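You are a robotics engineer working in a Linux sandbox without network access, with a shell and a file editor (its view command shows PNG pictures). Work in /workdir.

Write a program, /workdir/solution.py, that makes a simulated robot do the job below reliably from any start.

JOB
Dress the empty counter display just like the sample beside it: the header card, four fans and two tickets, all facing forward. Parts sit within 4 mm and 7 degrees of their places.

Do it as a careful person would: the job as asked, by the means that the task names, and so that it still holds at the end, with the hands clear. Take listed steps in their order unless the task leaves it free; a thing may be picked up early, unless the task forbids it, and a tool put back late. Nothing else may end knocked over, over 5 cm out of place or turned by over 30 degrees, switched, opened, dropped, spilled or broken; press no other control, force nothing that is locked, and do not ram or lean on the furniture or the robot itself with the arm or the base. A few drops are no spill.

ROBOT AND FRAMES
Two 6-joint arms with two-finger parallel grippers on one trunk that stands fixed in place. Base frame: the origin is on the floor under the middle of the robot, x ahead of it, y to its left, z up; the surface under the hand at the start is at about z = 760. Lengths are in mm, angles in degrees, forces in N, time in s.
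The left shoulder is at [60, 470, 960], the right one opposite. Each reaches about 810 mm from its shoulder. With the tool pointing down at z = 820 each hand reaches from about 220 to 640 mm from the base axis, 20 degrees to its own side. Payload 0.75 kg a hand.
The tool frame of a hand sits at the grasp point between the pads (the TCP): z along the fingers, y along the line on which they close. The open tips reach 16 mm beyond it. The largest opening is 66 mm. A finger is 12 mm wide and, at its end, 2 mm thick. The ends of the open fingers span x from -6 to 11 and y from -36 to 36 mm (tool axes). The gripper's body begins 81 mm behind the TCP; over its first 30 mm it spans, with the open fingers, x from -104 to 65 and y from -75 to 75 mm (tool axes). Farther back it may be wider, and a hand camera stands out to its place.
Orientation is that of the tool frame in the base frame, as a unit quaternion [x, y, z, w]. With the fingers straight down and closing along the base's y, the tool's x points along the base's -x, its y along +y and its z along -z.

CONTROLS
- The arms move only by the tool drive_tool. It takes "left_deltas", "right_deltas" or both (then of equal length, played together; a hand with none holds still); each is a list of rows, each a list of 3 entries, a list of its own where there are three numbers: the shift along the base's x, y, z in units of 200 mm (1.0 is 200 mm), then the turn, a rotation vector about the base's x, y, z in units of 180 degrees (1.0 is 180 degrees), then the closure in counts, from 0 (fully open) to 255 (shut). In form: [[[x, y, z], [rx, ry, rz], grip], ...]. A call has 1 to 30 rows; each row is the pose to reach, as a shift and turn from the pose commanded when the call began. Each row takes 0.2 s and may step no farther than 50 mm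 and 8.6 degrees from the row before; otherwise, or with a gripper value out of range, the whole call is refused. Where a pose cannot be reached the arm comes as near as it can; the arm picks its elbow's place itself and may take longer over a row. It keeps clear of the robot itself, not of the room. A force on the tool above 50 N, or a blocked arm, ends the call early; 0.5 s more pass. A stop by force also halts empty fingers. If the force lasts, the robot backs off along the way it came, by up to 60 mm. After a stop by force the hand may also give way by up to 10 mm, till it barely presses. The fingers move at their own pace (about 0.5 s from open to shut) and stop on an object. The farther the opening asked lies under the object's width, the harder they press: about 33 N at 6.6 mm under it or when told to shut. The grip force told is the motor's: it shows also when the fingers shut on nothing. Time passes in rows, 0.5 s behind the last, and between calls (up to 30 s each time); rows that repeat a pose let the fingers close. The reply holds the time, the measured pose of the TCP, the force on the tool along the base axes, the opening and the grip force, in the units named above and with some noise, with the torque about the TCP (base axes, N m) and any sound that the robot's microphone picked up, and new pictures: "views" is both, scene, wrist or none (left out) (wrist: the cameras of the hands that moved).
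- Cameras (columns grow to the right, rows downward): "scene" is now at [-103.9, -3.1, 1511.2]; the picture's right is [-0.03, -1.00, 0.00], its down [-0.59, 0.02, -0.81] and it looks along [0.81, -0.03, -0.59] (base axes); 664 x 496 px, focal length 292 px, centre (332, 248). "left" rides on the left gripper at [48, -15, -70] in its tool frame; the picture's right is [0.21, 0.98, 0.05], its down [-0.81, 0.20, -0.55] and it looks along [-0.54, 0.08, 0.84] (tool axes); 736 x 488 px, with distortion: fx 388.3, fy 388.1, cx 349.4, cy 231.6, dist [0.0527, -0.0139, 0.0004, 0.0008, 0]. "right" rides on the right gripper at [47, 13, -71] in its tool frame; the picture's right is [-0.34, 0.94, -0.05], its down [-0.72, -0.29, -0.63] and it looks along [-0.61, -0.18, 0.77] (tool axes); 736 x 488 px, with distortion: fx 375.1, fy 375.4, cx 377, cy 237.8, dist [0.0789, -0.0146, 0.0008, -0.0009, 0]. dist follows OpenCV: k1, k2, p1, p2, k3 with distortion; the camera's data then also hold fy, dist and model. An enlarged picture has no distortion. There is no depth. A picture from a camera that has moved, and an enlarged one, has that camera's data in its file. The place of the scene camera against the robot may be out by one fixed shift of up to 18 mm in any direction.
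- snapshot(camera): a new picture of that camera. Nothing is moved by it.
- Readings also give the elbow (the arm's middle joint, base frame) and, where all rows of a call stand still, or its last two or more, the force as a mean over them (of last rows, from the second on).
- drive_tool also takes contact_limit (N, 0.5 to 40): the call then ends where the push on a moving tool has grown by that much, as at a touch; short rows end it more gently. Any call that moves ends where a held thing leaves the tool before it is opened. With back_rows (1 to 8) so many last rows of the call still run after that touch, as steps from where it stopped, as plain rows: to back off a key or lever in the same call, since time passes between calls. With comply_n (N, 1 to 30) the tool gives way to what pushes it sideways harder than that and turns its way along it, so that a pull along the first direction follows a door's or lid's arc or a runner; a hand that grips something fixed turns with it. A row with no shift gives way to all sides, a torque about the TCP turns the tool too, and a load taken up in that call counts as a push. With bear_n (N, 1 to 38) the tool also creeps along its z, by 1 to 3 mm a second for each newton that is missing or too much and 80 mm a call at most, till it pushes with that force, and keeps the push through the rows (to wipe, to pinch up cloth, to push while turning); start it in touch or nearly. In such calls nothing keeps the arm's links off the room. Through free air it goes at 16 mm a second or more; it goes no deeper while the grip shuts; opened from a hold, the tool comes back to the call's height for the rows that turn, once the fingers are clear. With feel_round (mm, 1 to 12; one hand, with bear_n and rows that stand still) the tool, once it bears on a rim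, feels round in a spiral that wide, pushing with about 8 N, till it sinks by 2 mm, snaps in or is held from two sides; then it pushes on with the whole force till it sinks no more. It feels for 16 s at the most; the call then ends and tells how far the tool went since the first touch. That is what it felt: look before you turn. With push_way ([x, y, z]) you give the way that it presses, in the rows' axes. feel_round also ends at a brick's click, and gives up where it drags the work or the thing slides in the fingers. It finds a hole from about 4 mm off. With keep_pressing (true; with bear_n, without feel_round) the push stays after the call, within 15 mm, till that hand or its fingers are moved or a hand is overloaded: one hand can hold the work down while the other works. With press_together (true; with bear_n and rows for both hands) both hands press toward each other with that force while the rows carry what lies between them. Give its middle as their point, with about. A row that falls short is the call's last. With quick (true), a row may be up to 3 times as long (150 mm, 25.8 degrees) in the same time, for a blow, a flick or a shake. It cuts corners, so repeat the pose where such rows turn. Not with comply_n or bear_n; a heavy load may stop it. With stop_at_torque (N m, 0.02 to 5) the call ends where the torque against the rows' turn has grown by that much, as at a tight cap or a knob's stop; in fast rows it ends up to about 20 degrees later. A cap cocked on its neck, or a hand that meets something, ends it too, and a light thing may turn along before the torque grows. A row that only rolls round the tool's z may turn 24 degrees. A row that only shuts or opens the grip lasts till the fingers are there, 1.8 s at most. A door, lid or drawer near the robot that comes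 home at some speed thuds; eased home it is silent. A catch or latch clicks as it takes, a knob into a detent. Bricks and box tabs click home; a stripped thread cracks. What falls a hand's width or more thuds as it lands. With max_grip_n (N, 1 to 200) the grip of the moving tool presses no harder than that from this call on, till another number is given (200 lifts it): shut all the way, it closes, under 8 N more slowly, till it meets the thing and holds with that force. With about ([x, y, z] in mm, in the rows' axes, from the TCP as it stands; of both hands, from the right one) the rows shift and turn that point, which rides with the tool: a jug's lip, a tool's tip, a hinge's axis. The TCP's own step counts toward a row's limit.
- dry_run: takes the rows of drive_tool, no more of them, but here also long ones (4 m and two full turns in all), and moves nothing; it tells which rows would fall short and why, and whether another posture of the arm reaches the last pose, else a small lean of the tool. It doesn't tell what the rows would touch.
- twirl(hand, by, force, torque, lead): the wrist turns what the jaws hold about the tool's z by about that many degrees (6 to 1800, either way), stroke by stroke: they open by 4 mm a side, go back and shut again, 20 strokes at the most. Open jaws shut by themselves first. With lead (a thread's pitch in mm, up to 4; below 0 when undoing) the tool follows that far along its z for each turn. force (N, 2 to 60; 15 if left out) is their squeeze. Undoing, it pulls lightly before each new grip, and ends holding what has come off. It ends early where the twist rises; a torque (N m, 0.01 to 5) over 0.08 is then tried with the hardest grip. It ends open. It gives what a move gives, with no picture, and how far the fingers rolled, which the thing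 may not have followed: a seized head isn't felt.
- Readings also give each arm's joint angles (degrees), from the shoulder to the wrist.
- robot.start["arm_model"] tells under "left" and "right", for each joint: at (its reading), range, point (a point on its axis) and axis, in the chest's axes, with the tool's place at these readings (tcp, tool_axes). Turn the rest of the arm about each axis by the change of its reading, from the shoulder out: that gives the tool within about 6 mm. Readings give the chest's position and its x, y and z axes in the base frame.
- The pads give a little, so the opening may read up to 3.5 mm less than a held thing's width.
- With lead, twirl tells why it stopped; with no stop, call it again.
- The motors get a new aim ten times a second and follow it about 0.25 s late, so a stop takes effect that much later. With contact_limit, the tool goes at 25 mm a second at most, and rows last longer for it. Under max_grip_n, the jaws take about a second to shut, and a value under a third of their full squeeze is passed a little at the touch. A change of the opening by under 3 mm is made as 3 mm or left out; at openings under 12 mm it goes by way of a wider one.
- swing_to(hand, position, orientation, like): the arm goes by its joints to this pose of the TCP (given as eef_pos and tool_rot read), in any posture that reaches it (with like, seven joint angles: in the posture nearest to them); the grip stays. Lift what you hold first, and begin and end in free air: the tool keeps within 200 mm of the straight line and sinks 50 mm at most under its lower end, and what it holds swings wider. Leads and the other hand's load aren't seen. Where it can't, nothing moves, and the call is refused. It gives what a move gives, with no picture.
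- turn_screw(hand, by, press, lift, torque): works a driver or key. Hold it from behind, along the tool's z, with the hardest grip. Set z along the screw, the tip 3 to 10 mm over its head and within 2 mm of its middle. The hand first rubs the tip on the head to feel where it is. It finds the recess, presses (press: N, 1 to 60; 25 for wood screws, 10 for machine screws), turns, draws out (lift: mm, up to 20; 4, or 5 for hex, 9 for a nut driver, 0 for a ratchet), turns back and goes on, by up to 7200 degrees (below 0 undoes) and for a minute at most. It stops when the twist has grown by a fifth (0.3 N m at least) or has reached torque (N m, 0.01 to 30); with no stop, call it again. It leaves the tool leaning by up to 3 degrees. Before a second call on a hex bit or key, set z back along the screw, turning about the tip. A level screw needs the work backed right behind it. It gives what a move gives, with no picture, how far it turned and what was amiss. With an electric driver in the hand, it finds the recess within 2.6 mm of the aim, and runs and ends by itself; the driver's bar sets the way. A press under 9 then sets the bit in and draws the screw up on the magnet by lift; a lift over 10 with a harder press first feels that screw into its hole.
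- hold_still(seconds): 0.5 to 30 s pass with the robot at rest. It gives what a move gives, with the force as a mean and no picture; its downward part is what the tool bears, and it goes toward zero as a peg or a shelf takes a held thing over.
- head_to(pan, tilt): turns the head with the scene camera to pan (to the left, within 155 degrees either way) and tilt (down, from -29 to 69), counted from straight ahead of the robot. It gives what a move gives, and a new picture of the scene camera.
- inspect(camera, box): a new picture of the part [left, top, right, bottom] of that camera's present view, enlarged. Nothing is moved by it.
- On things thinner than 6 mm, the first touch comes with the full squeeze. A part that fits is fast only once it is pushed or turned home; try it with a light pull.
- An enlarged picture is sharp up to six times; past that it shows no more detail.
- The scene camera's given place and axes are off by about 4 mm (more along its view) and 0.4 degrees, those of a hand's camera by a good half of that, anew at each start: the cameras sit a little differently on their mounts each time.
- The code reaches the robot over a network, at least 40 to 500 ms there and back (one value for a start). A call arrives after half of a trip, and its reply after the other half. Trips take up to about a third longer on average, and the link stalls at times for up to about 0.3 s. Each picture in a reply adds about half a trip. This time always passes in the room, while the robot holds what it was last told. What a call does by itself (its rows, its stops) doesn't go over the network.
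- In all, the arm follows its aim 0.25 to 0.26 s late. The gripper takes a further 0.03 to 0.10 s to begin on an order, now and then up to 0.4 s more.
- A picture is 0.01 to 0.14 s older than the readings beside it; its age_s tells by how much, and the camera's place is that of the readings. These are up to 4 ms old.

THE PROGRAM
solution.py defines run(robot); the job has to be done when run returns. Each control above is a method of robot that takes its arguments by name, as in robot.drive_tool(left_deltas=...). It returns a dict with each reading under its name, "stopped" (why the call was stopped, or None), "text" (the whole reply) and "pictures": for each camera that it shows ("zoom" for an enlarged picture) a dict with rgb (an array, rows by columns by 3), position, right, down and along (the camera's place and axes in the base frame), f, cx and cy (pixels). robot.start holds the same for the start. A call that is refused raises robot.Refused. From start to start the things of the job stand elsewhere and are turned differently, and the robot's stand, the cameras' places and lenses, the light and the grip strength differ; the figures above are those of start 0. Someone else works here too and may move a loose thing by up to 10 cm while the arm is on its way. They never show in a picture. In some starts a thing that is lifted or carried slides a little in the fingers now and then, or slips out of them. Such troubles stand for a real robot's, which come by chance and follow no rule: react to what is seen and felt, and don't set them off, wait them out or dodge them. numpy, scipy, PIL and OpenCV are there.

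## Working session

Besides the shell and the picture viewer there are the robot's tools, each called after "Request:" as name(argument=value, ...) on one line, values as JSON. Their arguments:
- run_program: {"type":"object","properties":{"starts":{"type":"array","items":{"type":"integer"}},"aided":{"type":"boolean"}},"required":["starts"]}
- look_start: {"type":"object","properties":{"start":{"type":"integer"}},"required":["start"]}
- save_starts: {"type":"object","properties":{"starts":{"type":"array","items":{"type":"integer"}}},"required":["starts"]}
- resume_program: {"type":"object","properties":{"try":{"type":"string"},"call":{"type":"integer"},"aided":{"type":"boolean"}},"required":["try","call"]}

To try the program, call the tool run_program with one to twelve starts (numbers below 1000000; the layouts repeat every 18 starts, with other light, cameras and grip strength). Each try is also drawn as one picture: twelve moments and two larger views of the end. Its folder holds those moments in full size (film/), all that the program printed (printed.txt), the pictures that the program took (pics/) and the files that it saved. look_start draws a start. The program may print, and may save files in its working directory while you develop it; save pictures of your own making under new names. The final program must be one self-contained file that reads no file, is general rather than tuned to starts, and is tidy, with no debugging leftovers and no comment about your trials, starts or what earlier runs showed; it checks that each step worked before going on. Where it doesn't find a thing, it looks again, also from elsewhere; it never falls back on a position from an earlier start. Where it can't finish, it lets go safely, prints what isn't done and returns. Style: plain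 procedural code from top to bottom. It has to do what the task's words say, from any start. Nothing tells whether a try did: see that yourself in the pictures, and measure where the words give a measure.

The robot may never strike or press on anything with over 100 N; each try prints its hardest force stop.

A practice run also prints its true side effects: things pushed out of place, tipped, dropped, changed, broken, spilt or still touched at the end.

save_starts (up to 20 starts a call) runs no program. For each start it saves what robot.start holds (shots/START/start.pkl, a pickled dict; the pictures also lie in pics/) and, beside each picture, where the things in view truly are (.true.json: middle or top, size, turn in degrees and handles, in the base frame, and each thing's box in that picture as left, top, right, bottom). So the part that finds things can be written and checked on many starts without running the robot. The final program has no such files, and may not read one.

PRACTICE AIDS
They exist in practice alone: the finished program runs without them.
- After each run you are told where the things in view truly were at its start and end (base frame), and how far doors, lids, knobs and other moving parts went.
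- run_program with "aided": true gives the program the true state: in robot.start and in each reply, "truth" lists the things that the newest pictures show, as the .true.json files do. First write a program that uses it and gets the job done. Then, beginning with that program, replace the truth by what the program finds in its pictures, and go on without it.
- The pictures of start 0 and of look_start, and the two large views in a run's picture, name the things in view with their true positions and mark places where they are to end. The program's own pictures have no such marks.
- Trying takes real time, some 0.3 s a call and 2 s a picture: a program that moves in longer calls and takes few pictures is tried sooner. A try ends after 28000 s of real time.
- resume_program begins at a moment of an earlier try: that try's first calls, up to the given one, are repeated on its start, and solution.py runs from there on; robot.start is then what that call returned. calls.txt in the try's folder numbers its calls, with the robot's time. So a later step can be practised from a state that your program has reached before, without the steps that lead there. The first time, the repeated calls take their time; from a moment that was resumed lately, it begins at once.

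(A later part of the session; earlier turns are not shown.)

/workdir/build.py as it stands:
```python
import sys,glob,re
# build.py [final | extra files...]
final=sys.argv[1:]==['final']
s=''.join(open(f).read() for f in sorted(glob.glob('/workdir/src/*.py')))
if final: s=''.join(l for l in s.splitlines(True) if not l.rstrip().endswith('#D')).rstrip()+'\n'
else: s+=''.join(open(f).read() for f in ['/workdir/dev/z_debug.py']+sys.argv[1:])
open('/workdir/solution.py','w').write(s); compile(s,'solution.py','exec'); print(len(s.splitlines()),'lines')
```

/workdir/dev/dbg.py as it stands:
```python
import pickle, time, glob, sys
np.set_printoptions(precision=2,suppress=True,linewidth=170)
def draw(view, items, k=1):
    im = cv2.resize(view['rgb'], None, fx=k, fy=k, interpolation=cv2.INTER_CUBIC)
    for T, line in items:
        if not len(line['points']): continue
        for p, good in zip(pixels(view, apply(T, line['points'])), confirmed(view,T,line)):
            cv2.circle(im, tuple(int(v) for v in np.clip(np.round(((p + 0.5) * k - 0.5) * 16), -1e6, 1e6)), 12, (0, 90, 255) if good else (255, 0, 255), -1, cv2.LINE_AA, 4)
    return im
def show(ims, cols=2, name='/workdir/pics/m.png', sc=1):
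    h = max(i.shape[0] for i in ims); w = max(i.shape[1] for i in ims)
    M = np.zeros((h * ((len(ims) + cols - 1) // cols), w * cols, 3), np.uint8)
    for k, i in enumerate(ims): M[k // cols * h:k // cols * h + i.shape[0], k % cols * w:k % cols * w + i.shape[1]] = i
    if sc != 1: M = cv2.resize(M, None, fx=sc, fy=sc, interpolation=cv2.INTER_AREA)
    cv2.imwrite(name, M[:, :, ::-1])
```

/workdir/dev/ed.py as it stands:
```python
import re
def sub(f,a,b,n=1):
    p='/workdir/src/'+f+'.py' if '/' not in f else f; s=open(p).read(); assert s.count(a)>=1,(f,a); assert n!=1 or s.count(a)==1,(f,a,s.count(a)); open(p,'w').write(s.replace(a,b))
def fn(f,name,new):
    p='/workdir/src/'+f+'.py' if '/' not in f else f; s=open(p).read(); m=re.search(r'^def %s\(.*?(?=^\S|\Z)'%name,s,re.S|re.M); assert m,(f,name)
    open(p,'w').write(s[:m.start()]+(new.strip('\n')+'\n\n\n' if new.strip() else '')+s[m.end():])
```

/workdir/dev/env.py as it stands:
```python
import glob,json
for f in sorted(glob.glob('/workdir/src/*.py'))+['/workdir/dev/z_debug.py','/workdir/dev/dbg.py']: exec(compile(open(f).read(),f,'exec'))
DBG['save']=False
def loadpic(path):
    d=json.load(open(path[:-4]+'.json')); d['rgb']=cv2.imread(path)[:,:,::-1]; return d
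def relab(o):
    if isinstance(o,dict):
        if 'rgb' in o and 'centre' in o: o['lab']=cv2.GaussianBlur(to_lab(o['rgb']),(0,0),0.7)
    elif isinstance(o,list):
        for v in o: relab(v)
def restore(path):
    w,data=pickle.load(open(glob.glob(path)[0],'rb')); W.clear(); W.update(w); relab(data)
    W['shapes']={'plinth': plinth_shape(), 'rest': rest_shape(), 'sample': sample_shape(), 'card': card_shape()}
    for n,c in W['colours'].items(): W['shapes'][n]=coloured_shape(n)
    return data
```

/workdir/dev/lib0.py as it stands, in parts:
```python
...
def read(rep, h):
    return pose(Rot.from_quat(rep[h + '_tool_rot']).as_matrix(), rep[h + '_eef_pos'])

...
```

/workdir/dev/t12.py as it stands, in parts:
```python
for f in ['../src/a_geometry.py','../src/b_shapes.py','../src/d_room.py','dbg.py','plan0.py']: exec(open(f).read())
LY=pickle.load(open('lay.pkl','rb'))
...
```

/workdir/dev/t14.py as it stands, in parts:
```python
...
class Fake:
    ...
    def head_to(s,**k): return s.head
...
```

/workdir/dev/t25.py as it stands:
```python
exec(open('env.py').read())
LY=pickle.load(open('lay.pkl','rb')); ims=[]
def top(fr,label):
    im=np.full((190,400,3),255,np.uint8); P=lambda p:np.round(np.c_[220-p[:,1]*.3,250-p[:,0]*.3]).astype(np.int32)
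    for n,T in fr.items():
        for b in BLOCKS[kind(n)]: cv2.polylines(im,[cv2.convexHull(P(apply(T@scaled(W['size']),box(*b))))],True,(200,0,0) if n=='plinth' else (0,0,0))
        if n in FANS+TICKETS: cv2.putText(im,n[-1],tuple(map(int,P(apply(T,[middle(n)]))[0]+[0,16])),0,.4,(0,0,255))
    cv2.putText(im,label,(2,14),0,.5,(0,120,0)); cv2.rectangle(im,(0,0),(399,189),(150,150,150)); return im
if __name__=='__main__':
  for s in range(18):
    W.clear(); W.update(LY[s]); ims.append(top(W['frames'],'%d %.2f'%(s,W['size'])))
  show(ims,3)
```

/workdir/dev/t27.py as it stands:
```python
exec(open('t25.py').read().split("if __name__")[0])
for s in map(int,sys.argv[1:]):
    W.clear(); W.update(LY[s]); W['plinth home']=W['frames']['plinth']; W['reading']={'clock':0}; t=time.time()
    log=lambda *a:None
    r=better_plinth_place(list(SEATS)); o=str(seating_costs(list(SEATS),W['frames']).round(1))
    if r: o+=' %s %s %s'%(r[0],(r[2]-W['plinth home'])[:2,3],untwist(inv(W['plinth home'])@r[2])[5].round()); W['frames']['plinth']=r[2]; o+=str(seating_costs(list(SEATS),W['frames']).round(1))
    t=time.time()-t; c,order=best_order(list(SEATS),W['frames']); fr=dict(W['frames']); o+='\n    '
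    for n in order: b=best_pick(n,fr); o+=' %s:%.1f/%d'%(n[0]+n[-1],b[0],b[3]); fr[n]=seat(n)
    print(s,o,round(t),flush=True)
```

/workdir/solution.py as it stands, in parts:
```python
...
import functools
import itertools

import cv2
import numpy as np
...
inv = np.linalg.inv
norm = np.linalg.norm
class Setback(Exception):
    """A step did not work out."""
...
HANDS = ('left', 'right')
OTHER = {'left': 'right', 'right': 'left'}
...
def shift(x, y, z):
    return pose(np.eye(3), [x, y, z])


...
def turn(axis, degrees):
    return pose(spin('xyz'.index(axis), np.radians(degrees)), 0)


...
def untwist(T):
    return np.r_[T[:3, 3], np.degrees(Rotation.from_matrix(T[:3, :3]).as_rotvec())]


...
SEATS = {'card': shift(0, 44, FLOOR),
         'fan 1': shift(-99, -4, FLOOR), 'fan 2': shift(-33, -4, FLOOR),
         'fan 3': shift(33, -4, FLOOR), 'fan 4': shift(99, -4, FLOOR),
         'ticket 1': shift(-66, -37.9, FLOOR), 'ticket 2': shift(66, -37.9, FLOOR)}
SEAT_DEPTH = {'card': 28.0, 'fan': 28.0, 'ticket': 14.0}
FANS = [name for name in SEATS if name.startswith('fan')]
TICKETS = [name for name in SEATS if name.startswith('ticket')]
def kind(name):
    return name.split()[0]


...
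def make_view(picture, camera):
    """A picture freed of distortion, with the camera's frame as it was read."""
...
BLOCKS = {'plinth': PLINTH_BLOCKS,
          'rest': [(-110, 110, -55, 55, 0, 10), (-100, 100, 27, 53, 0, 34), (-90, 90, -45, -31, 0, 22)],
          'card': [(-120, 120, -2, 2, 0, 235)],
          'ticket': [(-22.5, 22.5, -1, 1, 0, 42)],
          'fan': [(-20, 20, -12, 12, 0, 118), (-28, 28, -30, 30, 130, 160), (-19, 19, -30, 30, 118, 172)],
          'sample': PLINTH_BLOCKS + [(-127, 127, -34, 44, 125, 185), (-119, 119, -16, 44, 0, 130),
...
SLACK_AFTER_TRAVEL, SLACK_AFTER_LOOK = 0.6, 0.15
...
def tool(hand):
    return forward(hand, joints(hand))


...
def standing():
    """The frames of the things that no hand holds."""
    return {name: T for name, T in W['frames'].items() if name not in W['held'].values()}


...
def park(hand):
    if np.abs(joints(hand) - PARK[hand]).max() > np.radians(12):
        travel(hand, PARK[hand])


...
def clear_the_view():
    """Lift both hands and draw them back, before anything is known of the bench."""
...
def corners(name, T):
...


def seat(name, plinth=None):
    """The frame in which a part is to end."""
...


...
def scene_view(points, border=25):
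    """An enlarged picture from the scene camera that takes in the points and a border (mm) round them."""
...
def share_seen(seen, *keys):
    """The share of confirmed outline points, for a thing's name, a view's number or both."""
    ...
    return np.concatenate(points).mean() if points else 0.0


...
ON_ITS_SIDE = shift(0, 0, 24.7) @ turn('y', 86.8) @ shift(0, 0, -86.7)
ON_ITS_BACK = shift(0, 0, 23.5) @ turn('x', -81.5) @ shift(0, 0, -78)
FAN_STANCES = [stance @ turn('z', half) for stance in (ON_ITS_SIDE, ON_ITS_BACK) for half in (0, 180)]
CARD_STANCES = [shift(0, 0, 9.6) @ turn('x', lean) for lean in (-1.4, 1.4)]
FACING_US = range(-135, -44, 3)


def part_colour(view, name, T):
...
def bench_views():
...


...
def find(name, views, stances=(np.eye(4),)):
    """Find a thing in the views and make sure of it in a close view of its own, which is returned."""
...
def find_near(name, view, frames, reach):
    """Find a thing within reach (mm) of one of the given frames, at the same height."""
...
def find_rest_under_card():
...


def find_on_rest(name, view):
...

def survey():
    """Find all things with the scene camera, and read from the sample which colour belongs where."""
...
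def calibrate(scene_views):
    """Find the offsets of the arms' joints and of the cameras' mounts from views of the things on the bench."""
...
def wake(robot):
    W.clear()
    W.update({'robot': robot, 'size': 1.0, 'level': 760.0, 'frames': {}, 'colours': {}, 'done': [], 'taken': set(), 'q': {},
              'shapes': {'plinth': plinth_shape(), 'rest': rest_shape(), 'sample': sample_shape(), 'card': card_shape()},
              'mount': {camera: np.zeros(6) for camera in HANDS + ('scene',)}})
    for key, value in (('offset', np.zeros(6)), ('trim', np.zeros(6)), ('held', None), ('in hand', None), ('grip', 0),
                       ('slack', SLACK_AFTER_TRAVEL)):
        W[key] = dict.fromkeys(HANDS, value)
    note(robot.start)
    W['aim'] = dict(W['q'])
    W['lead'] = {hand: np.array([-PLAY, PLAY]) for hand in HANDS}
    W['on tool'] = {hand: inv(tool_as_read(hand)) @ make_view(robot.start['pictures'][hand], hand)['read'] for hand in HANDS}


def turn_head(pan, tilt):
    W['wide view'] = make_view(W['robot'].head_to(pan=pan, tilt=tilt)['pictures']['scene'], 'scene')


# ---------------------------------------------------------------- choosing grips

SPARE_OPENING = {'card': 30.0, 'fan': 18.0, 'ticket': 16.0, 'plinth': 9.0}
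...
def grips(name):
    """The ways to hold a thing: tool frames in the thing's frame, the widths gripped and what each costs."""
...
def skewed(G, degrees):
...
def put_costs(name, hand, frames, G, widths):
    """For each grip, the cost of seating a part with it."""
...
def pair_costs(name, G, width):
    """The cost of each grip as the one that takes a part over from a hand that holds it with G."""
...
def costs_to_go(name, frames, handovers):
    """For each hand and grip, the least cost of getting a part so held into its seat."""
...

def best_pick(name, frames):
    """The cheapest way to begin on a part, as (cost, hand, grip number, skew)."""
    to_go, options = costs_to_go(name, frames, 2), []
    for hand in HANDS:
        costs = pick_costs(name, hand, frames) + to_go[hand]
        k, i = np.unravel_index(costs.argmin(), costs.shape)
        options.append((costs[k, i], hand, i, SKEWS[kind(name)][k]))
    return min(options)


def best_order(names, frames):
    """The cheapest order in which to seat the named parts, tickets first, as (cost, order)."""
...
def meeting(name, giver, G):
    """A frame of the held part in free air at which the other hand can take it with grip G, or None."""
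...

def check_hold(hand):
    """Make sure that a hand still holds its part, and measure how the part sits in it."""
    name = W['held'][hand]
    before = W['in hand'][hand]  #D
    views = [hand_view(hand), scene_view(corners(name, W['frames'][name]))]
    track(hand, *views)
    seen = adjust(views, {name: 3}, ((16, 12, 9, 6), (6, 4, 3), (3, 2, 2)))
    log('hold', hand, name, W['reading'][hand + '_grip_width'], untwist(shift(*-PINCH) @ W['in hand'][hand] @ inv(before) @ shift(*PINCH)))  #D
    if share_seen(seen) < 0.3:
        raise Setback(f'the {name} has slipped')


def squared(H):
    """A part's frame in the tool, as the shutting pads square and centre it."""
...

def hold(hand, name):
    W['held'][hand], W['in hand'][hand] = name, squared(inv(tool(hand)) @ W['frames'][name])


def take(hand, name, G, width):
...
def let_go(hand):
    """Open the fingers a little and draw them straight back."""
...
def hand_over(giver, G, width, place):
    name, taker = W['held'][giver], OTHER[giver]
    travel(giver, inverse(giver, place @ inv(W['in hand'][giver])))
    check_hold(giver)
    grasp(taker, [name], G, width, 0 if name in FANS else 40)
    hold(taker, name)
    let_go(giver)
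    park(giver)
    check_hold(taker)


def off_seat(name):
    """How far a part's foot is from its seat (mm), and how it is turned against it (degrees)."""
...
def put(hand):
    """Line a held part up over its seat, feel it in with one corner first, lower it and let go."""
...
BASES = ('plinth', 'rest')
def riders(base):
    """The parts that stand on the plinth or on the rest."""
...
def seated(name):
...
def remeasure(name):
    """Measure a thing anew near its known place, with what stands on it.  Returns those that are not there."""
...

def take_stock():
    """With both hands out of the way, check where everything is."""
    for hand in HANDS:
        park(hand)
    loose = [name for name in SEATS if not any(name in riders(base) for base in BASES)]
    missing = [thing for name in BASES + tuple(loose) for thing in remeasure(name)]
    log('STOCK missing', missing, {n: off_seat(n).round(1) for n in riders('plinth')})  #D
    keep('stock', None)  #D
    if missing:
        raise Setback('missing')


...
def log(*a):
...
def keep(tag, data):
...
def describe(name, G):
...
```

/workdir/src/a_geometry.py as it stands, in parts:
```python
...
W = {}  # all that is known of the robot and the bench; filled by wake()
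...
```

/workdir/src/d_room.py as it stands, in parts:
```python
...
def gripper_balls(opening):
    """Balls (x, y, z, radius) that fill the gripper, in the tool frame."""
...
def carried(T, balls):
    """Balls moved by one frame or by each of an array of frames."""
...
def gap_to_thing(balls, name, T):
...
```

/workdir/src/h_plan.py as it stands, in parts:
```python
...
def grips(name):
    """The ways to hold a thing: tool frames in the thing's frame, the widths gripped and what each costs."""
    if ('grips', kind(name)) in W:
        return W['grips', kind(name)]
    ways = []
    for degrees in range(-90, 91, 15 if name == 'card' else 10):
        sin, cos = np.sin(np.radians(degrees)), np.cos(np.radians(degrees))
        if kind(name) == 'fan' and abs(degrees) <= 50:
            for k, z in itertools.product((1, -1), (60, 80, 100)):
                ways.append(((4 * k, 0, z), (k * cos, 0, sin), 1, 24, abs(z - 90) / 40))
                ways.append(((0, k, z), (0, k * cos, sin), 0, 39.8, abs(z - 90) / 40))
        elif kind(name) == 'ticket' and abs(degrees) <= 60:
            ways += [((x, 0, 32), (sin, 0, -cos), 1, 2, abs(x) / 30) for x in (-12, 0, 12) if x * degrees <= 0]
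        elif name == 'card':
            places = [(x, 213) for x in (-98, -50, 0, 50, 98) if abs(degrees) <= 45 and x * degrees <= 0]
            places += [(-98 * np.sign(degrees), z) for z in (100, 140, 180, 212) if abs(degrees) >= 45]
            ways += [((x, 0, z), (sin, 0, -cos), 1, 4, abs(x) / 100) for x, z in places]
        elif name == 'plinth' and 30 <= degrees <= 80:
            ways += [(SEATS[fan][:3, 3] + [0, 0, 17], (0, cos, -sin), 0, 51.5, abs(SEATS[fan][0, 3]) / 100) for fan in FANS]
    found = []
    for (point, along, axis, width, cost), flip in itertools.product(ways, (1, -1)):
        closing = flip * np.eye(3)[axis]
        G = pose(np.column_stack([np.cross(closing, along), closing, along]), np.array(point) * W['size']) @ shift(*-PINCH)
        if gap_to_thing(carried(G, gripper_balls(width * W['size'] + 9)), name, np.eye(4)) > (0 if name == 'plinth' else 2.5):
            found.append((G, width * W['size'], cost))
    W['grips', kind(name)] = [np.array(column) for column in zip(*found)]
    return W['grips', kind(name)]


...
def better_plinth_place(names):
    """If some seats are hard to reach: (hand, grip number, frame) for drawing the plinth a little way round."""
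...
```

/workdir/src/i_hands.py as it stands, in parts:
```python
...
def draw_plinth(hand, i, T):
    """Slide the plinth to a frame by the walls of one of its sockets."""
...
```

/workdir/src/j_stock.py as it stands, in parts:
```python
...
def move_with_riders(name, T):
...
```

```bash
cd /workdir && cat > /tmp/p.py <<'E'
exec(open('/workdir/dev/ed.py').read())
sub('h_plan',"if gap_to_thing(carried(G, gripper_balls(width * W['size'] + 9)), name, np.eye(4)) > (0 if name == 'plinth' else 2.5):","if name == 'plinth' or gap_to_thing(carried(G, gripper_balls(width * W['size'] + 9)), name, np.eye(4)) > 2.5:")
E
python3 /tmp/p.py;cd dev; export OMP_NUM_THREADS=1 OPENBLAS_NUM_THREADS=1; (python3 t27.py 0 1 4 5 7 )>/tmp/a 2>&1 & python3 t27.py 8 9 13 14 16 17 >/tmp/b 2>&1; wait; cat /tmp/a /tmp/b
```

```text
0 [40.   1.3  1.6  3.3 40.   5.4 40. ] left [-36.  21.] 8.0[1.1 0.1 1.4 2.5 7.5 2.1 3.8]
     t2:9.4/-7 t1:7.1/0 f4:12.5/0 f3:4.6/-12 cd:7.5/-16 f2:5.3/0 f1:inf/0 2
1 [0.  0.  0.8 0.8 2.3 1.4 1.6]
     t2:4.3/-7 t1:5.5/0 f4:0.3/0 f3:0.2/0 f2:4.5/0 cd:4.1/-16 f1:4.7/0 0
4 [2.3 0.9 3.6 1.5 1.1 2.2 2.4]
     t1:8.4/-7 t2:6.2/-7 cd:13.0/-22 f1:6.3/0 f3:3.5/0 f2:7.9/0 f4:7.4/0 0
5 [0.7 1.2 1.2 1.6 5.2 1.8 2. ]
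     t2:7.1/-14 t1:7.6/7 f4:1.3/0 f2:5.0/-12 cd:10.1/22 f1:7.5/0 f3:5.3/0 0
7 [40.   2.1  1.2  1.1  1.6  4.5  6.8] left [-42.   0.] 16.0[0.5 0.2 1.1 1.3 3.1 1.7 2.1]
     t2:6.8/7 t1:inf/0 f4:6.5/0 f3:1.6/0 f2:0.3/0 cd:4.7/0 f1:1.3/0 2
8 [40.   0.7  0.2  0.1  1.1  1.3  1.8] left [-36.  21.] 8.0[0.9 0.7 0.2 0.1 0.9 1.  1.2]
     t1:5.8/7 t2:5.9/7 cd:9.7/-16 f3:3.6/0 f2:7.4/0 f1:6.9/0 f4:6.4/0 3
9 [40.   1.9 40.   1.6  0.2 40.   3.2] right [-42.   0.] 16.0[0.3 0.  0.8 0.2 0.9 1.3 5.6]
     t1:5.5/7 t2:6.3/-7 cd:9.6/22 f2:6.5/0 f4:6.3/0 f3:3.9/0 f1:inf/0 2
13 [1.5 0.8 2.5 2.2 0.2 4.2 1.7]
     t1:8.5/0 t2:3.7/-7 cd:4.5/16 f1:6.3/0 f3:7.1/0 f2:8.8/0 f4:4.4/0 0
14 [ 2.4 40.  40.   2.2  1.7 40.   6.9] left [-42.   0.] 8.0[1.9 2.7 1.3 1.2 1.4 7.3 4.9]
     t1:11.9/7 t2:7.1/7 cd:6.2/16 f2:6.3/0 f1:13.0/12 f4:3.2/0 f3:8.6/12 2
16 [0.8 1.4 2.2 1.3 1.3 1.9 3.1]
     t1:6.8/-7 t2:7.0/7 cd:5.4/-8 f2:5.4/0 f1:7.7/0 f4:3.5/0 f3:7.6/0 0
17 [1.7 1.1 1.1 0.9 0.6 1.3 1.4]
     t2:4.9/-14 t1:5.1/0 f4:0.3/0 f2:1.2/0 cd:5.7/0 f1:7.4/0 f3:4.6/0 0
```

```bash
cd /workdir && cat > /tmp/p.py <<'E'
exec(open('/workdir/dev/ed.py').read())
fn('i_hands','dress','''
def pick_up(name):
    G, widths, _ = grips(name)
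    cost, hand, i, skew = best_pick(name, W['frames'])
    log('PICK', name, round(cost, 1), hand, describe(name, G[i]), skew)  #D
    if not np.isfinite(cost):
        raise Setback(f'there is no way to move the {name}')
    take(hand, name, skewed(G[i], skew), widths[i])
    return hand


def carry_to_seat(hand):
    """Pass a held part on till a hand holds it suitably, and seat it."""
    name = W['held'][hand]
    G, widths, _ = grips(name)
    for _ in range(4):
        grip, width = inv(W['in hand'][hand]), W['width held'][hand]
        costs = pair_costs(name, grip, width) + costs_to_go(name, standing(), 1)[OTHER[hand]] + whim(name, len(G))
        if put_costs(name, hand, standing(), grip[None], np.array([width]))[0] < costs.min():
            return put(hand)
        places = ((i, meeting(name, hand, G[i])) for i in np.argsort(costs)[:12] if np.isfinite(costs[i]))
        i, place = next((pair for pair in places if pair[1] is not None), (None, None))
        if place is None:
            break
        log('PASS', name, round(costs[i], 1), describe(name, grip), describe(name, G[i]))  #D
        hand_over(hand, G[i], widths[i], place)
        hand = OTHER[hand]
    raise Setback(f'no hand gets a fit hold on the {name}')
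''')
fn('i_hands','hold','''
def hold(hand, name, width):
    W['held'][hand], W['width held'][hand] = name, width
    W['in hand'][hand] = squared(inv(tool(hand)) @ W['frames'][name])
''')
sub('i_hands','    hold(hand, name)\n','    hold(hand, name, width)\n')
sub('i_hands','    hold(taker, name)\n','    hold(taker, name, width)\n')
sub('i_hands','''    if share_seen(seen) < 0.3:
        raise Setback(f'the {name} has slipped')''','''    if share_seen(seen) < 0.3 or not still_holds(hand):
        raise Setback(f'the {name} has slipped')''')
sub('i_hands','def check_hold(','''def still_holds(hand):
    return W['held'][hand] and W['reading'][hand + '_grip_width'] > 0.3 * W['width held'][hand]


def check_hold(''')
sub('h_plan','def best_pick(','''def whim(name, shape):
    """Chance costs that grow with each failed try on a part, so that the next try goes another way."""
    failures = W['failures'][name]
    return np.random.default_rng(failures).random(shape) * min(failures, 3)


def best_pick(''')
sub('h_plan',"        k, i = np.unravel","        costs += whim(name, costs.shape)\n        k, i = np.unravel")
sub('g_survey',"'colours': {}, 'done': [], 'taken': set(), 'q': {},","'colours': {}, 'q': {}, 'failures': Counter(),")
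sub('g_survey',"('slack', SLACK_AFTER_TRAVEL))","('width held', 0), ('slack', SLACK_AFTER_TRAVEL))")
sub('a_geometry',"import itertools\n","import itertools\nfrom collections import Counter\n")
fn('j_stock','take_stock','''
def find_in_seat(name):
    """Look for a part that has stuck high or askew in its seat."""
    half, depth = BLOCKS[kind(name)][0][1], SEAT_DEPTH[kind(name)]
    steepest = np.degrees(np.arctan(depth / (2 * half))) + 1
    frames = [seat(name) @ shift(0, 0, z) @ turn('y', a) for z in np.linspace(0, 1.3 * depth, 7) for a in np.linspace(-steepest, steepest, 15)]
    find_near(name, scene_view(corners(name, seat(name)), 50), [T @ shift(x, 0, 0) for T in frames for x in (-6, 0, 6)], 3)


def ways_to_find(name):
    """The searches that may turn up a thing that is not where it was, likeliest first."""
    if name == 'plinth':
        return [lambda: find(name, bench_views())]
    if name == 'rest':
        return [lambda: (find('card', bench_views(), CARD_STANCES), find_rest_under_card()), lambda: find(name, bench_views())]
    ways = [lambda: find_in_seat(name)] if name in riders('plinth') else []
    if name in FANS:
        return ways + [lambda: find(name, bench_views(), FAN_STANCES[:1]), lambda: find(name, bench_views(), FAN_STANCES[1:])]
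    if name in TICKETS:
        return ways + [lambda: find_on_rest(name, scene_view(corners('rest', W['frames']['rest']), 45))]
    return ways + [lambda: find(name, bench_views(), CARD_STANCES)]


def find_again(name):
    """Search for a thing, with the head turned in several ways.  A part that cannot be found is struck off."""
    old = dict(W['frames'])
    for angles in HEAD_ANGLES:
        turn_head(*angles)
        for search in [lambda: None] + ways_to_find(name):
            try:
                search()
                if name in BASES:
                    found, W['frames'] = W['frames'][name], dict(old)
                    move_with_riders(name, found)
                if name not in remeasure(name):
                    return turn_head(*HEAD_ANGLES[0])
            except Setback:
                pass
            W['frames'] = dict(old)
    turn_head(*HEAD_ANGLES[0])
    if name == 'plinth':
        raise Setback('the plinth is not to be seen')
    if name in SEATS:
        print(f'The {name} is not to be seen.')
        del W['frames'][name]


def take_stock():
    """With both hands out of the way, check where everything is."""
    for hand in HANDS:
        park(hand)
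    loose = [name for name in standing() if name in SEATS and not any(name in riders(base) for base in BASES)]
    for name in [*BASES, *loose]:
        missing = remeasure(name)
        if missing:  #D
            log('MISSING', missing)  #D
        if name in missing:
            find_again(name)
            missing = remeasure(name) if name in BASES else []
        for part in missing:
            find_again(part)
    log('STOCK', {n[0] + n[-1]: (norm(off_seat(n)[:3]).round(1), norm(off_seat(n)[3:]).round(1)) for n in riders('plinth')})  #D
    keep('stock', None)  #D
''')
sub('g_survey',"FAN_STANCES = [stance @ turn('z', half) for stance in (ON_ITS_SIDE, ON_ITS_BACK) for half in (0, 180)]","FAN_STANCES = [ON_ITS_SIDE, ON_ITS_SIDE @ turn('z', 180), ON_ITS_BACK, ON_ITS_BACK @ turn('z', 180), np.eye(4)]")
sub('g_survey',"FACING_US = range(-135, -44, 3)\n","FACING_US = range(-135, -44, 3)\nHEAD_ANGLES = ((5, 48), (-8, 56))\n")
fn('g_survey','turn_head','''
def turn_head(pan, tilt):
    if W.get('head') != (pan, tilt):
        W['wide view'] = make_view(W['robot'].head_to(pan=pan, tilt=tilt)['pictures']['scene'], 'scene')
        W['head'] = pan, tilt
''')
E
python3 /tmp/p.py; cat > src/k_run.py <<'E'
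# ---------------------------------------------------------------- the job

MOST_FAILURES = 6


def get_to_know_the_bench():
    for angles in HEAD_ANGLES * 2:
        turn_head(*angles)
        W['frames'] = {}
        try:
            views = survey()
        except Setback as setback:
            print(f'Looking again: {setback}.')
            continue
        calibrate(views)
        W['plinth home'] = W['frames']['plinth']
        return
    raise Setback('the things of the job were not all found')


def sort_out_the_hands():
    """After a setback: a hand that holds no part opens and backs off."""
    for hand in HANDS:
        if not still_holds(hand):
            W['held'][hand] = None
            try:
                if W['grip'][hand] == 255:
                    let_go(hand)
            except Setback as setback:
                print(f'Backing off: {setback}.')


def parts_left():
    return [name for name in SEATS if name not in standing() or not seated(name)]


def dress_the_display():
    """Seat part after part; after each step all is checked by sight, and what did not work is done again."""
    name = None
    while True:
        take_stock()
        if name in parts_left():
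            W['failures'][name] += 1
        todo = [part for part in parts_left() if part in W['frames'] and W['failures'][part] < MOST_FAILURES]
        hand = next((hand for hand in HANDS if W['held'][hand]), None)
        name = W['held'].get(hand)
        if not todo or (name and name not in todo):
            return
        try:
            shove = None if name or W['failures']['plinth'] > 2 else better_plinth_place(todo)
            if shove:
                W['failures']['plinth'] += 1
                log('DRAG', shove[0], untwist(inv(W['frames']['plinth']) @ shove[2]))  #D
                draw_plinth(*shove)
                continue
            name = name or best_order(todo, W['frames'])[1][0]
            carry_to_seat(hand or pick_up(name))
        except Setback as setback:
            print(f'Setback: {setback}.')
            log('SETBACK', setback)  #D
            keep('setback', None)  #D
            sort_out_the_hands()


def run(robot):
    wake(robot)
    try:
        clear_the_view()
        get_to_know_the_bench()
        dress_the_display()
    except (Setback, robot.Refused) as setback:
        print(f'Stopped: {setback}.')
    left = parts_left()
    print('Not done: ' + ', '.join(left) + '.' if left else 'The display is dressed.')


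E
echo "run=guarded(run)" > dev/go.py; python3 build.py dev/go.py; sed -i "s/^DBG\['save'\]=False/DBG['save']=False\nclass _W(dict):\n    def __missing__(s,k):\n        if k=='failures': return Counter()\n        raise KeyError(k)\nW=_W()/" dev/env.py; sed -i "s/W.update(w); relab(data)/W.update(w); W['failures']=Counter(w.get('failures',{})); relab(data)/" dev/env.py; python3 -m pyflakes solution.py 2>&1 | head
```

```text
1782 lines
python3.13: No module named pyflakes
```

Request:
run_program(starts=[0,1,2,3,4,6], aided=true)

```text
start 0: the program ran to its end; ended at 557 s after 236 calls; force stops 0; side effects: sd plinth on the floor; picture: runs/019_start0/film.png
truly, at the start (base frame, mm): display plinth middle [644.0, 132.0, 778.0], turned -88.0 degrees; header card middle [630.0, -177.0, 877.0], turned -91.0 degrees; display fan middle [530.0, 187.0, 783.0], turned -97.0 degrees; display fan middle [412.0, -165.0, 783.0], turned -107.0 degrees; display fan middle [608.0, 431.0, 783.0], turned -73.0 degrees; display fan middle [436.0, 25.0, 783.0], turned -98.0 degrees; shelf ticket middle [557.0, -222.0, 788.0], turned -91.0 degrees; shelf ticket middle [558.0, -130.0, 788.0], turned -91.0 degrees; card rest middle [593.0, -177.0, 775.0], turned -91.0 degrees
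truly, at the end (base frame, mm): display plinth middle [411.0, 744.0, 237.0], turned 145.0 degrees; header card middle [626.0, -183.0, 877.0], turned -94.0 degrees; display fan middle [513.0, 191.0, 783.0], turned -104.0 degrees; display fan middle [412.0, -165.0, 783.0], turned -107.0 degrees; display fan middle [608.0, 431.0, 783.0], turned -73.0 degrees; display fan middle [436.0, 25.0, 783.0], turned -98.0 degrees; shelf ticket middle [194.0, 491.0, 831.0], turned 68.0 degrees; shelf ticket middle [131.0, 620.0, 847.0], turned 154.0 degrees
truly, parts that move: carton flap turns from 0 (shut) to 150 (open) degrees: 125 at the start, 125 to 125 on the way, 125 at the end; carton flap turns from 0 (shut) to 150 (open) degrees: 125 at the start, 125 to 125 on the way, 125 at the end; carton flap turns from 0 (shut) to 150 (open) degrees: 125 at the start, 125 to 125 on the way, 125 at the end; carton flap turns from 0 (shut) to 150 (open) degrees: 125 at the start, 125 to 125 on the way, 125 at the end
Stopped: the plinth is not to be seen.
Not done: card, fan 1, fan 2, fan 3, fan 4.

start 1: the program ran to its end; ended at 547 s after 325 calls; force stops 0; side effects: none; picture: runs/019_start1/film.png
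truly, at the start (base frame, mm): display plinth middle [469.0, 183.0, 772.0], turned -67.0 degrees; header card middle [582.0, -82.0, 879.0], turned -86.0 degrees; display fan middle [430.0, -140.0, 777.0], turned -85.0 degrees; display fan middle [331.0, 47.0, 777.0], turned -68.0 degrees; display fan middle [279.0, 482.0, 777.0], turned -66.0 degrees; display fan middle [307.0, 268.0, 777.0], turned -87.0 degrees; shelf ticket middle [507.0, -136.0, 783.0], turned -86.0 degrees; shelf ticket middle [501.0, -37.0, 783.0], turned -86.0 degrees; card rest middle [542.0, -84.0, 769.0], turned -86.0 degrees; trim strip middle [658.0, 236.0, 767.0], turned 125.0 degrees; trim strip middle [662.0, 307.0, 766.0], turned 135.0 degrees; trim strip middle [653.0, 373.0, 767.0], turned 90.0 degrees; trim strip middle [626.0, 429.0, 770.0], turned 133.0 degrees; trim strip middle [682.0, 186.0, 769.0], turned 120.0 degrees; trim strip middle [687.0, 276.0, 763.0], turned 132.0 degrees; trim strip middle [682.0, 357.0, 770.0], turned 96.0 degrees
truly, at the end (base frame, mm): display plinth middle [469.0, 182.0, 772.0], turned -68.0 degrees; header card middle [581.0, -79.0, 879.0], turned -84.0 degrees; display fan middle [430.0, -140.0, 777.0], turned -85.0 degrees; display fan middle [454.0, 212.0, 850.0], turned -67.0 degrees; display fan middle [478.0, 151.0, 850.0], turned -67.0 degrees; display fan middle [503.0, 91.0, 850.0], turned -67.0 degrees; shelf ticket middle [410.0, 228.0, 785.0], turned -68.0 degrees; shelf ticket middle [460.0, 108.0, 785.0], turned -68.0 degrees; trim strip middle [662.0, 307.0, 766.0], turned 135.0 degrees; trim strip middle [653.0, 373.0, 767.0], turned 90.0 degrees; trim strip middle [626.0, 429.0, 770.0], turned 133.0 degrees; trim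 strip middle [687.0, 276.0, 763.0], turned 132.0 degrees; trim strip middle [682.0, 357.0, 770.0], turned 96.0 degrees; trim strip middle [662.0, 397.0, 763.0], turned 104.0 degrees; trim strip middle [678.0, 381.0, 768.0], turned 161.0 degrees; card rest middle [544.0, -83.0, 769.0], turned -84.0 degrees
truly, parts that move: carton flap turns from 0 (shut) to 150 (open) degrees: 125 at the start, 125 to 125 on the way, 125 at the end; carton flap turns from 0 (shut) to 150 (open) degrees: 125 at the start, 125 to 125 on the way, 125 at the end; carton flap turns from 0 (shut) to 150 (open) degrees: 125 at the start, 125 to 125 on the way, 125 at the end
Stopped: the left arm finds no free way.
Not done: card, fan 1.

start 2: the program ran to its end; ended at 1115 s after 765 calls; force stops 0; side effects: none; picture: runs/019_start2/film.png
truly, at the start (base frame, mm): display plinth middle [494.0, -72.0, 787.0], turned -99.0 degrees; header card middle [548.0, -379.0, 892.0], turned -99.0 degrees; display fan middle [314.0, -387.0, 792.0], turned -99.0 degrees; display fan middle [413.0, 266.0, 792.0], turned 73.0 degrees; display fan middle [391.0, 45.0, 792.0], turned -100.0 degrees; display fan middle [357.0, -175.0, 792.0], turned 107.0 degrees; shelf ticket middle [465.0, -415.0, 798.0], turned -99.0 degrees; shelf ticket middle [480.0, -319.0, 798.0], turned -99.0 degrees; card rest middle [509.0, -373.0, 784.0], turned -99.0 degrees
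truly, at the end (base frame, mm): display plinth middle [490.0, -73.0, 787.0], turned -101.0 degrees; header card middle [532.0, -80.0, 894.0], turned -101.0 degrees; display fan middle [504.0, 23.0, 864.0], turned -101.0 degrees; display fan middle [492.0, -41.0, 864.0], turned -101.0 degrees; display fan middle [481.0, -103.0, 864.0], turned -101.0 degrees; display fan middle [469.0, -166.0, 864.0], turned -101.0 degrees; shelf ticket middle [466.0, -2.0, 800.0], turned -100.0 degrees; shelf ticket middle [442.0, -129.0, 800.0], turned -100.0 degrees; carton flap middle [552.0, 619.0, 987.0], turned to 125.0 degrees (shut 0.0, open 150.0); carton flap middle [572.0, 455.0, 987.0], turned to 125.0 degrees (shut 0.0, open 150.0); carton flap middle [557.0, 719.0, 987.0], turned to 125.0 degrees (shut 0.0, open 150.0)
truly, parts that move: carton flap turns from 0 (shut) to 150 (open) degrees: 125 at the start, 125 to 125 on the way, 125 at the end; carton flap turns from 0 (shut) to 150 (open) degrees: 125 at the start, 125 to 125 on the way, 125 at the end; carton flap turns from 0 (shut) to 150 (open) degrees: 125 at the start, 125 to 125 on the way, 125 at the end; carton flap turns from 0 (shut) to 150 (open) degrees: 125 at the start, 125 to 125 on the way, 125 at the end
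Setback: the card is not where it was.
Setback: the card is not where it was.
Setback: the card is not where it was.
The display is dressed.

start 3: the program ran to its end; ended at 812 s after 455 calls; force stops 0; side effects: none; picture: runs/019_start3/film.png
truly, at the start (base frame, mm): display plinth middle [477.0, -28.0, 782.0], turned -103.0 degrees; header card middle [549.0, -349.0, 896.0], turned -86.0 degrees; display fan middle [329.0, -142.0, 787.0], turned -98.0 degrees; display fan middle [372.0, 77.0, 787.0], turned 103.0 degrees; display fan middle [363.0, 316.0, 787.0], turned -66.0 degrees; display fan middle [364.0, -352.0, 787.0], turned 111.0 degrees; shelf ticket middle [469.0, -407.0, 794.0], turned -86.0 degrees; shelf ticket middle [462.0, -301.0, 794.0], turned -86.0 degrees; card rest middle [506.0, -351.0, 779.0], turned -86.0 degrees; trim strip middle [683.0, -158.0, 775.0], turned -139.0 degrees; trim strip middle [677.0, -94.0, 778.0], turned 108.0 degrees; trim strip middle [717.0, -131.0, 773.0], turned 81.0 degrees; trim strip middle [729.0, -156.0, 773.0], turned 135.0 degrees; trim strip middle [716.0, -114.0, 774.0], turned 117.0 degrees; trim strip middle [732.0, -77.0, 775.0], turned 133.0 degrees
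truly, at the end (base frame, mm): display plinth middle [477.0, -28.0, 782.0], turned -103.0 degrees; header card middle [522.0, -38.0, 898.0], turned -103.0 degrees; display fan middle [497.0, 76.0, 866.0], turned -103.0 degrees; display fan middle [482.0, 7.0, 866.0], turned -103.0 degrees; display fan middle [465.0, -61.0, 866.0], turned -104.0 degrees; display fan middle [450.0, -129.0, 866.0], turned -103.0 degrees; shelf ticket middle [454.0, 50.0, 796.0], turned -103.0 degrees; shelf ticket middle [422.0, -87.0, 796.0], turned -103.0 degrees; carton flap middle [398.0, 520.0, 980.0], turned to 125.0 degrees (shut 0.0, open 150.0); carton flap middle [455.0, 646.0, 980.0], turned to 125.0 degrees (shut 0.0, open 150.0); carton flap middle [450.0, 746.0, 980.0], turned to 125.0 degrees (shut 0.0, open 150.0); fan carton middle [441.0, 548.0, 856.0], turned 123.0 degrees
truly, parts that move: carton flap turns from 0 (shut) to 150 (open) degrees: 125 at the start, 125 to 125 on the way, 125 at the end; carton flap turns from 0 (shut) to 150 (open) degrees: 125 at the start, 125 to 125 on the way, 125 at the end; carton flap turns from 0 (shut) to 150 (open) degrees: 125 at the start, 125 to 125 on the way, 125 at the end; carton flap turns from 0 (shut) to 150 (open) degrees: 125 at the start, 125 to 125 on the way, 125 at the end
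The display is dressed.

start 4: the program ran to its end; ended at 370 s after 193 calls; force stops 0; side effects: none; picture: runs/019_start4/film.png
truly, at the start (base frame, mm): display plinth middle [544.0, -19.0, 778.0], turned -85.0 degrees; header card middle [628.0, -272.0, 880.0], turned -67.0 degrees; display fan middle [340.0, 333.0, 783.0], turned 72.0 degrees; display fan middle [432.0, -67.0, 783.0], turned -84.0 degrees; display fan middle [417.0, 128.0, 783.0], turned -94.0 degrees; display fan middle [427.0, -282.0, 783.0], turned 128.0 degrees; shelf ticket middle [577.0, -345.0, 788.0], turned -67.0 degrees; shelf ticket middle [541.0, -257.0, 788.0], turned -67.0 degrees; carton flap middle [401.0, 530.0, 978.0], turned to 125.0 degrees (shut 0.0, open 150.0)
truly, at the end (base frame, mm): display plinth middle [544.0, -19.0, 778.0], turned -85.0 degrees; header card middle [638.0, -306.0, 886.0], turned -66.0 degrees; display fan middle [340.0, 333.0, 783.0], turned 72.0 degrees; display fan middle [430.0, -69.0, 785.0], turned -84.0 degrees; display fan middle [417.0, 128.0, 783.0], turned -94.0 degrees; display fan middle [427.0, -282.0, 783.0], turned 128.0 degrees; shelf ticket middle [503.0, 42.0, 790.0], turned -86.0 degrees; shelf ticket middle [513.0, -84.0, 790.0], turned -85.0 degrees; carton flap middle [401.0, 530.0, 978.0], turned to 125.0 degrees (shut 0.0, open 150.0); fan carton middle [446.0, 555.0, 854.0], turned 119.0 degrees; carton flap middle [427.0, 675.0, 978.0], turned to 125.0 degrees (shut 0.0, open 150.0); fan carton middle [473.0, 699.0, 854.0], turned 118.0 degrees; trim strip middle [713.0, 326.0, 772.0], turned -168.0 degrees; trim strip middle [707.0, 286.0, 771.0], turned -180.0 degrees; trim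 strip middle [710.0, 266.0, 774.0], turned 61.0 degrees; trim strip middle [747.0, 299.0, 775.0], turned 140.0 degrees
truly, parts that move: carton flap turns from 0 (shut) to 150 (open) degrees: 125 at the start, 125 to 125 on the way, 125 at the end; carton flap turns from 0 (shut) to 150 (open) degrees: 125 at the start, 125 to 125 on the way, 125 at the end; carton flap turns from 0 (shut) to 150 (open) degrees: 125 at the start, 125 to 125 on the way, 125 at the end; carton flap turns from 0 (shut) to 150 (open) degrees: 125 at the start, 125 to 125 on the way, 125 at the end
Setback: the left arm finds no free way.
Stopped: the left arm finds no free way.
Not done: card, fan 1, fan 2, fan 3, fan 4.

start 6: the program ran to its end; ended at 545 s after 249 calls; force stops 0; side effects: the hand isn't clear of sd pink; picture: runs/019_start6/film.png
truly, at the start (base frame, mm): display plinth middle [516.0, 167.0, 789.0], turned -77.0 degrees; header card middle [571.0, -183.0, 900.0], turned -77.0 degrees; display fan middle [350.0, 256.0, 794.0], turned 103.0 degrees; display fan middle [367.0, -183.0, 794.0], turned -88.0 degrees; display fan middle [350.0, 26.0, 794.0], turned 87.0 degrees; display fan middle [301.0, 472.0, 794.0], turned -79.0 degrees; shelf ticket middle [504.0, -251.0, 801.0], turned -77.0 degrees; shelf ticket middle [481.0, -151.0, 801.0], turned -77.0 degrees; card rest middle [531.0, -192.0, 786.0], turned -77.0 degrees; trim strip middle [679.0, 370.0, 787.0], turned 126.0 degrees; carton flap middle [436.0, 711.0, 988.0], turned to 125.0 degrees (shut 0.0, open 150.0); trim strip middle [698.0, 308.0, 784.0], turned 82.0 degrees; trim strip middle [689.0, 397.0, 785.0], turned 121.0 degrees; trim strip middle [688.0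, 414.0, 784.0], turned 58.0 degrees; trim strip middle [698.0, 238.0, 783.0], turned 127.0 degrees; trim strip middle [676.0, 457.0, 781.0], turned 159.0 degrees
truly, at the end (base frame, mm): display plinth middle [516.0, 167.0, 789.0], turned -77.0 degrees; header card middle [567.0, -188.0, 900.0], turned -80.0 degrees; display fan middle [350.0, 256.0, 794.0], turned 103.0 degrees; display fan middle [367.0, -183.0, 794.0], turned -88.0 degrees; display fan middle [520.0, 133.0, 870.0], turned -77.0 degrees; display fan middle [534.0, 68.0, 870.0], turned -77.0 degrees; shelf ticket middle [463.0, 225.0, 803.0], turned -77.0 degrees; shelf ticket middle [493.0, 92.0, 803.0], turned -78.0 degrees; trim strip middle [737.0, 245.0, 782.0], turned 93.0 degrees; trim strip middle [725.0, 287.0, 787.0], turned 88.0 degrees; trim strip middle [746.0, 241.0, 778.0], turned 123.0 degrees; trim strip middle [754.0, 128.0, 783.0], turned 137.0 degrees; trim strip middle [749.0, 263.0, 782.0], turned -179.0 degrees; trim strip middle [727.0, 326.0, 785.0], turned 159.0 degrees; trim strip middle [776.0, 183.0, 782.0], turned 123.0 degrees; trim strip middle [779.0, 203.0, 788.0], turned 171.0 degrees
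truly, parts that move: carton flap turns from 0 (shut) to 150 (open) degrees: 125 at the start, 125 to 125 on the way, 125 at the end; carton flap turns from 0 (shut) to 150 (open) degrees: 125 at the start, 125 to 125 on the way, 125 at the end; carton flap turns from 0 (shut) to 150 (open) degrees: 125 at the start, 125 to 125 on the way, 125 at the end
Stopped: the left arm finds no free way.
Not done: card, fan 1, fan 2.
```

```bash
cd /workdir; ls runs | tail -7; for s in 0 1 4 6; do echo == $s; dev/lg 019_start$s 'track|find|near' | tail -12 | cut -c1-170; done
```

```text
018_start6
019_start0
019_start1
019_start2
019_start3
019_start4
019_start6
== 0
 480 #63 fit s/f3 0.93(391)
 480 #64 fit s/f4 0.82(423)
 480 #65 STOCK {'t1': ((1.8), (1.3)), 't2': ((1.0), (1.0))}
 480 #65 seating [40. 2.14 1.44 1.65 2.88]
 480 #65 DRAG left [0.53 -0.82 -0. -0.01 0. -0.44]
 497 #65 fit l/ph 0.70(1852)
 497 #66 before [-9.77 8.7 -17.03 0.52 -1.26 0.22]
 502 #66 fit l/ph 0.86(1972)
 502 #67 before [-0.12 0.42 0.31 -0.38 0.26 0. ]
 509 #67 at [4.15 0.16 -2.39 0.09 0.4 0.01]
 511 #67 shut 47.0 47.8
 527 #67 MISSING ['plinth', 'ticket 1', 'ticket 2']
== 1
 510 #80 fit l/f2 0.80(381) s/f2 0.65(290)
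 510 #81 hold left fan 2 23.2 [-0.33 0.35 0.03 -0.38 -0.07 -0.26]
 520 #81 viewpoint 2.8 [-0.46 0.25 -0.86] 323.0 -22.0
 528 #81 fit l/f2 0.71(299) r/ph 0.89(704) r/f2 0.77(177) s/ph 0.97(1463) s/f2 0.83(309)
 528 #82 watch [-10.43 -24.31 61.82 -0.98 0.72 0.08] [-0.13 -0. 0.28 0.34 0.23 -0.05]
 532 #82 fit l/f2 0.72(302) r/ph 0.84(719) r/f2 0.72(180) s/ph 0.96(1423) s/f2 0.80(306)
 532 #83 watch [-0.16 -1.58 32.99 -0.16 -0.03 -0.22] [0.04 -0.15 -0.03 0.25 0. 0.09]
 534 #83 line [0.12 -0.14 31.94 -0.21 -0.06 0.01]
 541 #83 in [0.25 1.15 14.7 0.32 0.05 0.17]
 541 #83 fit l/f2 0.75(303) r/ph 0.86(698) r/f2 0.75(188) s/ph 0.95(1331) s/f2 0.76(278)
 541 #84 watch [0.36 0.9 15.11 0.56 0.14 0.08] [0. -0.13 0.01 0.08 0.04 0.17]
 544 #84 down [0.18 1.49 0.64 0.15 -0.09 0.3 ]
== 4
 327 #51 PICK card 9.9 left -98,213/0v -8
 354 #51 fit l/cd 0.96(298)
 354 #52 before [14.68 -6.45 -8.2 1.8 0.02 -0.49]
 355 #52 fit l/cd 0.88(362)
 355 #53 before [-3.94 0.94 -1.84 -0.23 0.94 -0.02]
 358 #53 fit l/cd 0.97(314)
 358 #54 before [4.93 0.93 2.98 0.27 -0.92 -0.1 ]
 366 #54 at [-0.4 -0.22 -1.24 -0.08 0.11 0.08]
 367 #54 shut 5.0 3.8
 369 #54 fit l/cd 0.44(59) s/cd 0.96(610)
 369 #55 hold left card 4.0 [-0.71 0.7 -1.62 2.78 -0.48 0.19]
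 369 #55 PASS card 7.9 -98,213/-1^ 98,212/-90v
== 6
 498 #62 fit l/f3 0.75(322) s/f3 0.68(293)
 498 #63 hold left fan 3 24.1 [-0.24 -0.48 0.01 0.07 -0.19 -0.06]
 509 #63 viewpoint 3.1 [-0.45 0.27 -0.85] 305.0 70.0
 518 #63 fit l/ph 0.84(332) l/f3 0.91(254) r/ph 0.79(917) r/f3 0.75(251) s/ph 0.95(1393) s/f3 0.77(313)
 518 #64 watch [-11.52 0.07 46.63 -0.61 0.89 -0.56] [-0.01 -0.03 0.2 0.12 0.34 0.05]
 523 #64 fit l/ph 0.88(372) l/f3 0.90(254) r/ph 0.81(864) r/f3 0.74(187) s/ph 0.95(1460) s/f3 0.80(313)
 523 #65 watch [-0.15 0.23 34.53 0.19 0.17 0.21] [0.04 0.03 0.01 -0.06 0.05 -0.04]
 529 #65 line [0.07 -0.57 32.07 0.16 0.03 -0.01]
 536 #65 in [0.77 0.24 17.5 -0.31 -0.08 -0.05]
 536 #65 fit l/ph 0.91(598) l/f3 0.89(253) r/ph 0.81(822) r/f3 0.72(182) s/ph 0.94(1486) s/f3 0.73(281)
 536 #66 watch [0.79 0.53 17.05 -0.17 -0.09 -0.18] [-0.08 -0.01 -0.05 0.01 -0.1 0.01]
 541 #66 down [0.21 -0.21 0.93 -0.37 0.05 -0.23]
```

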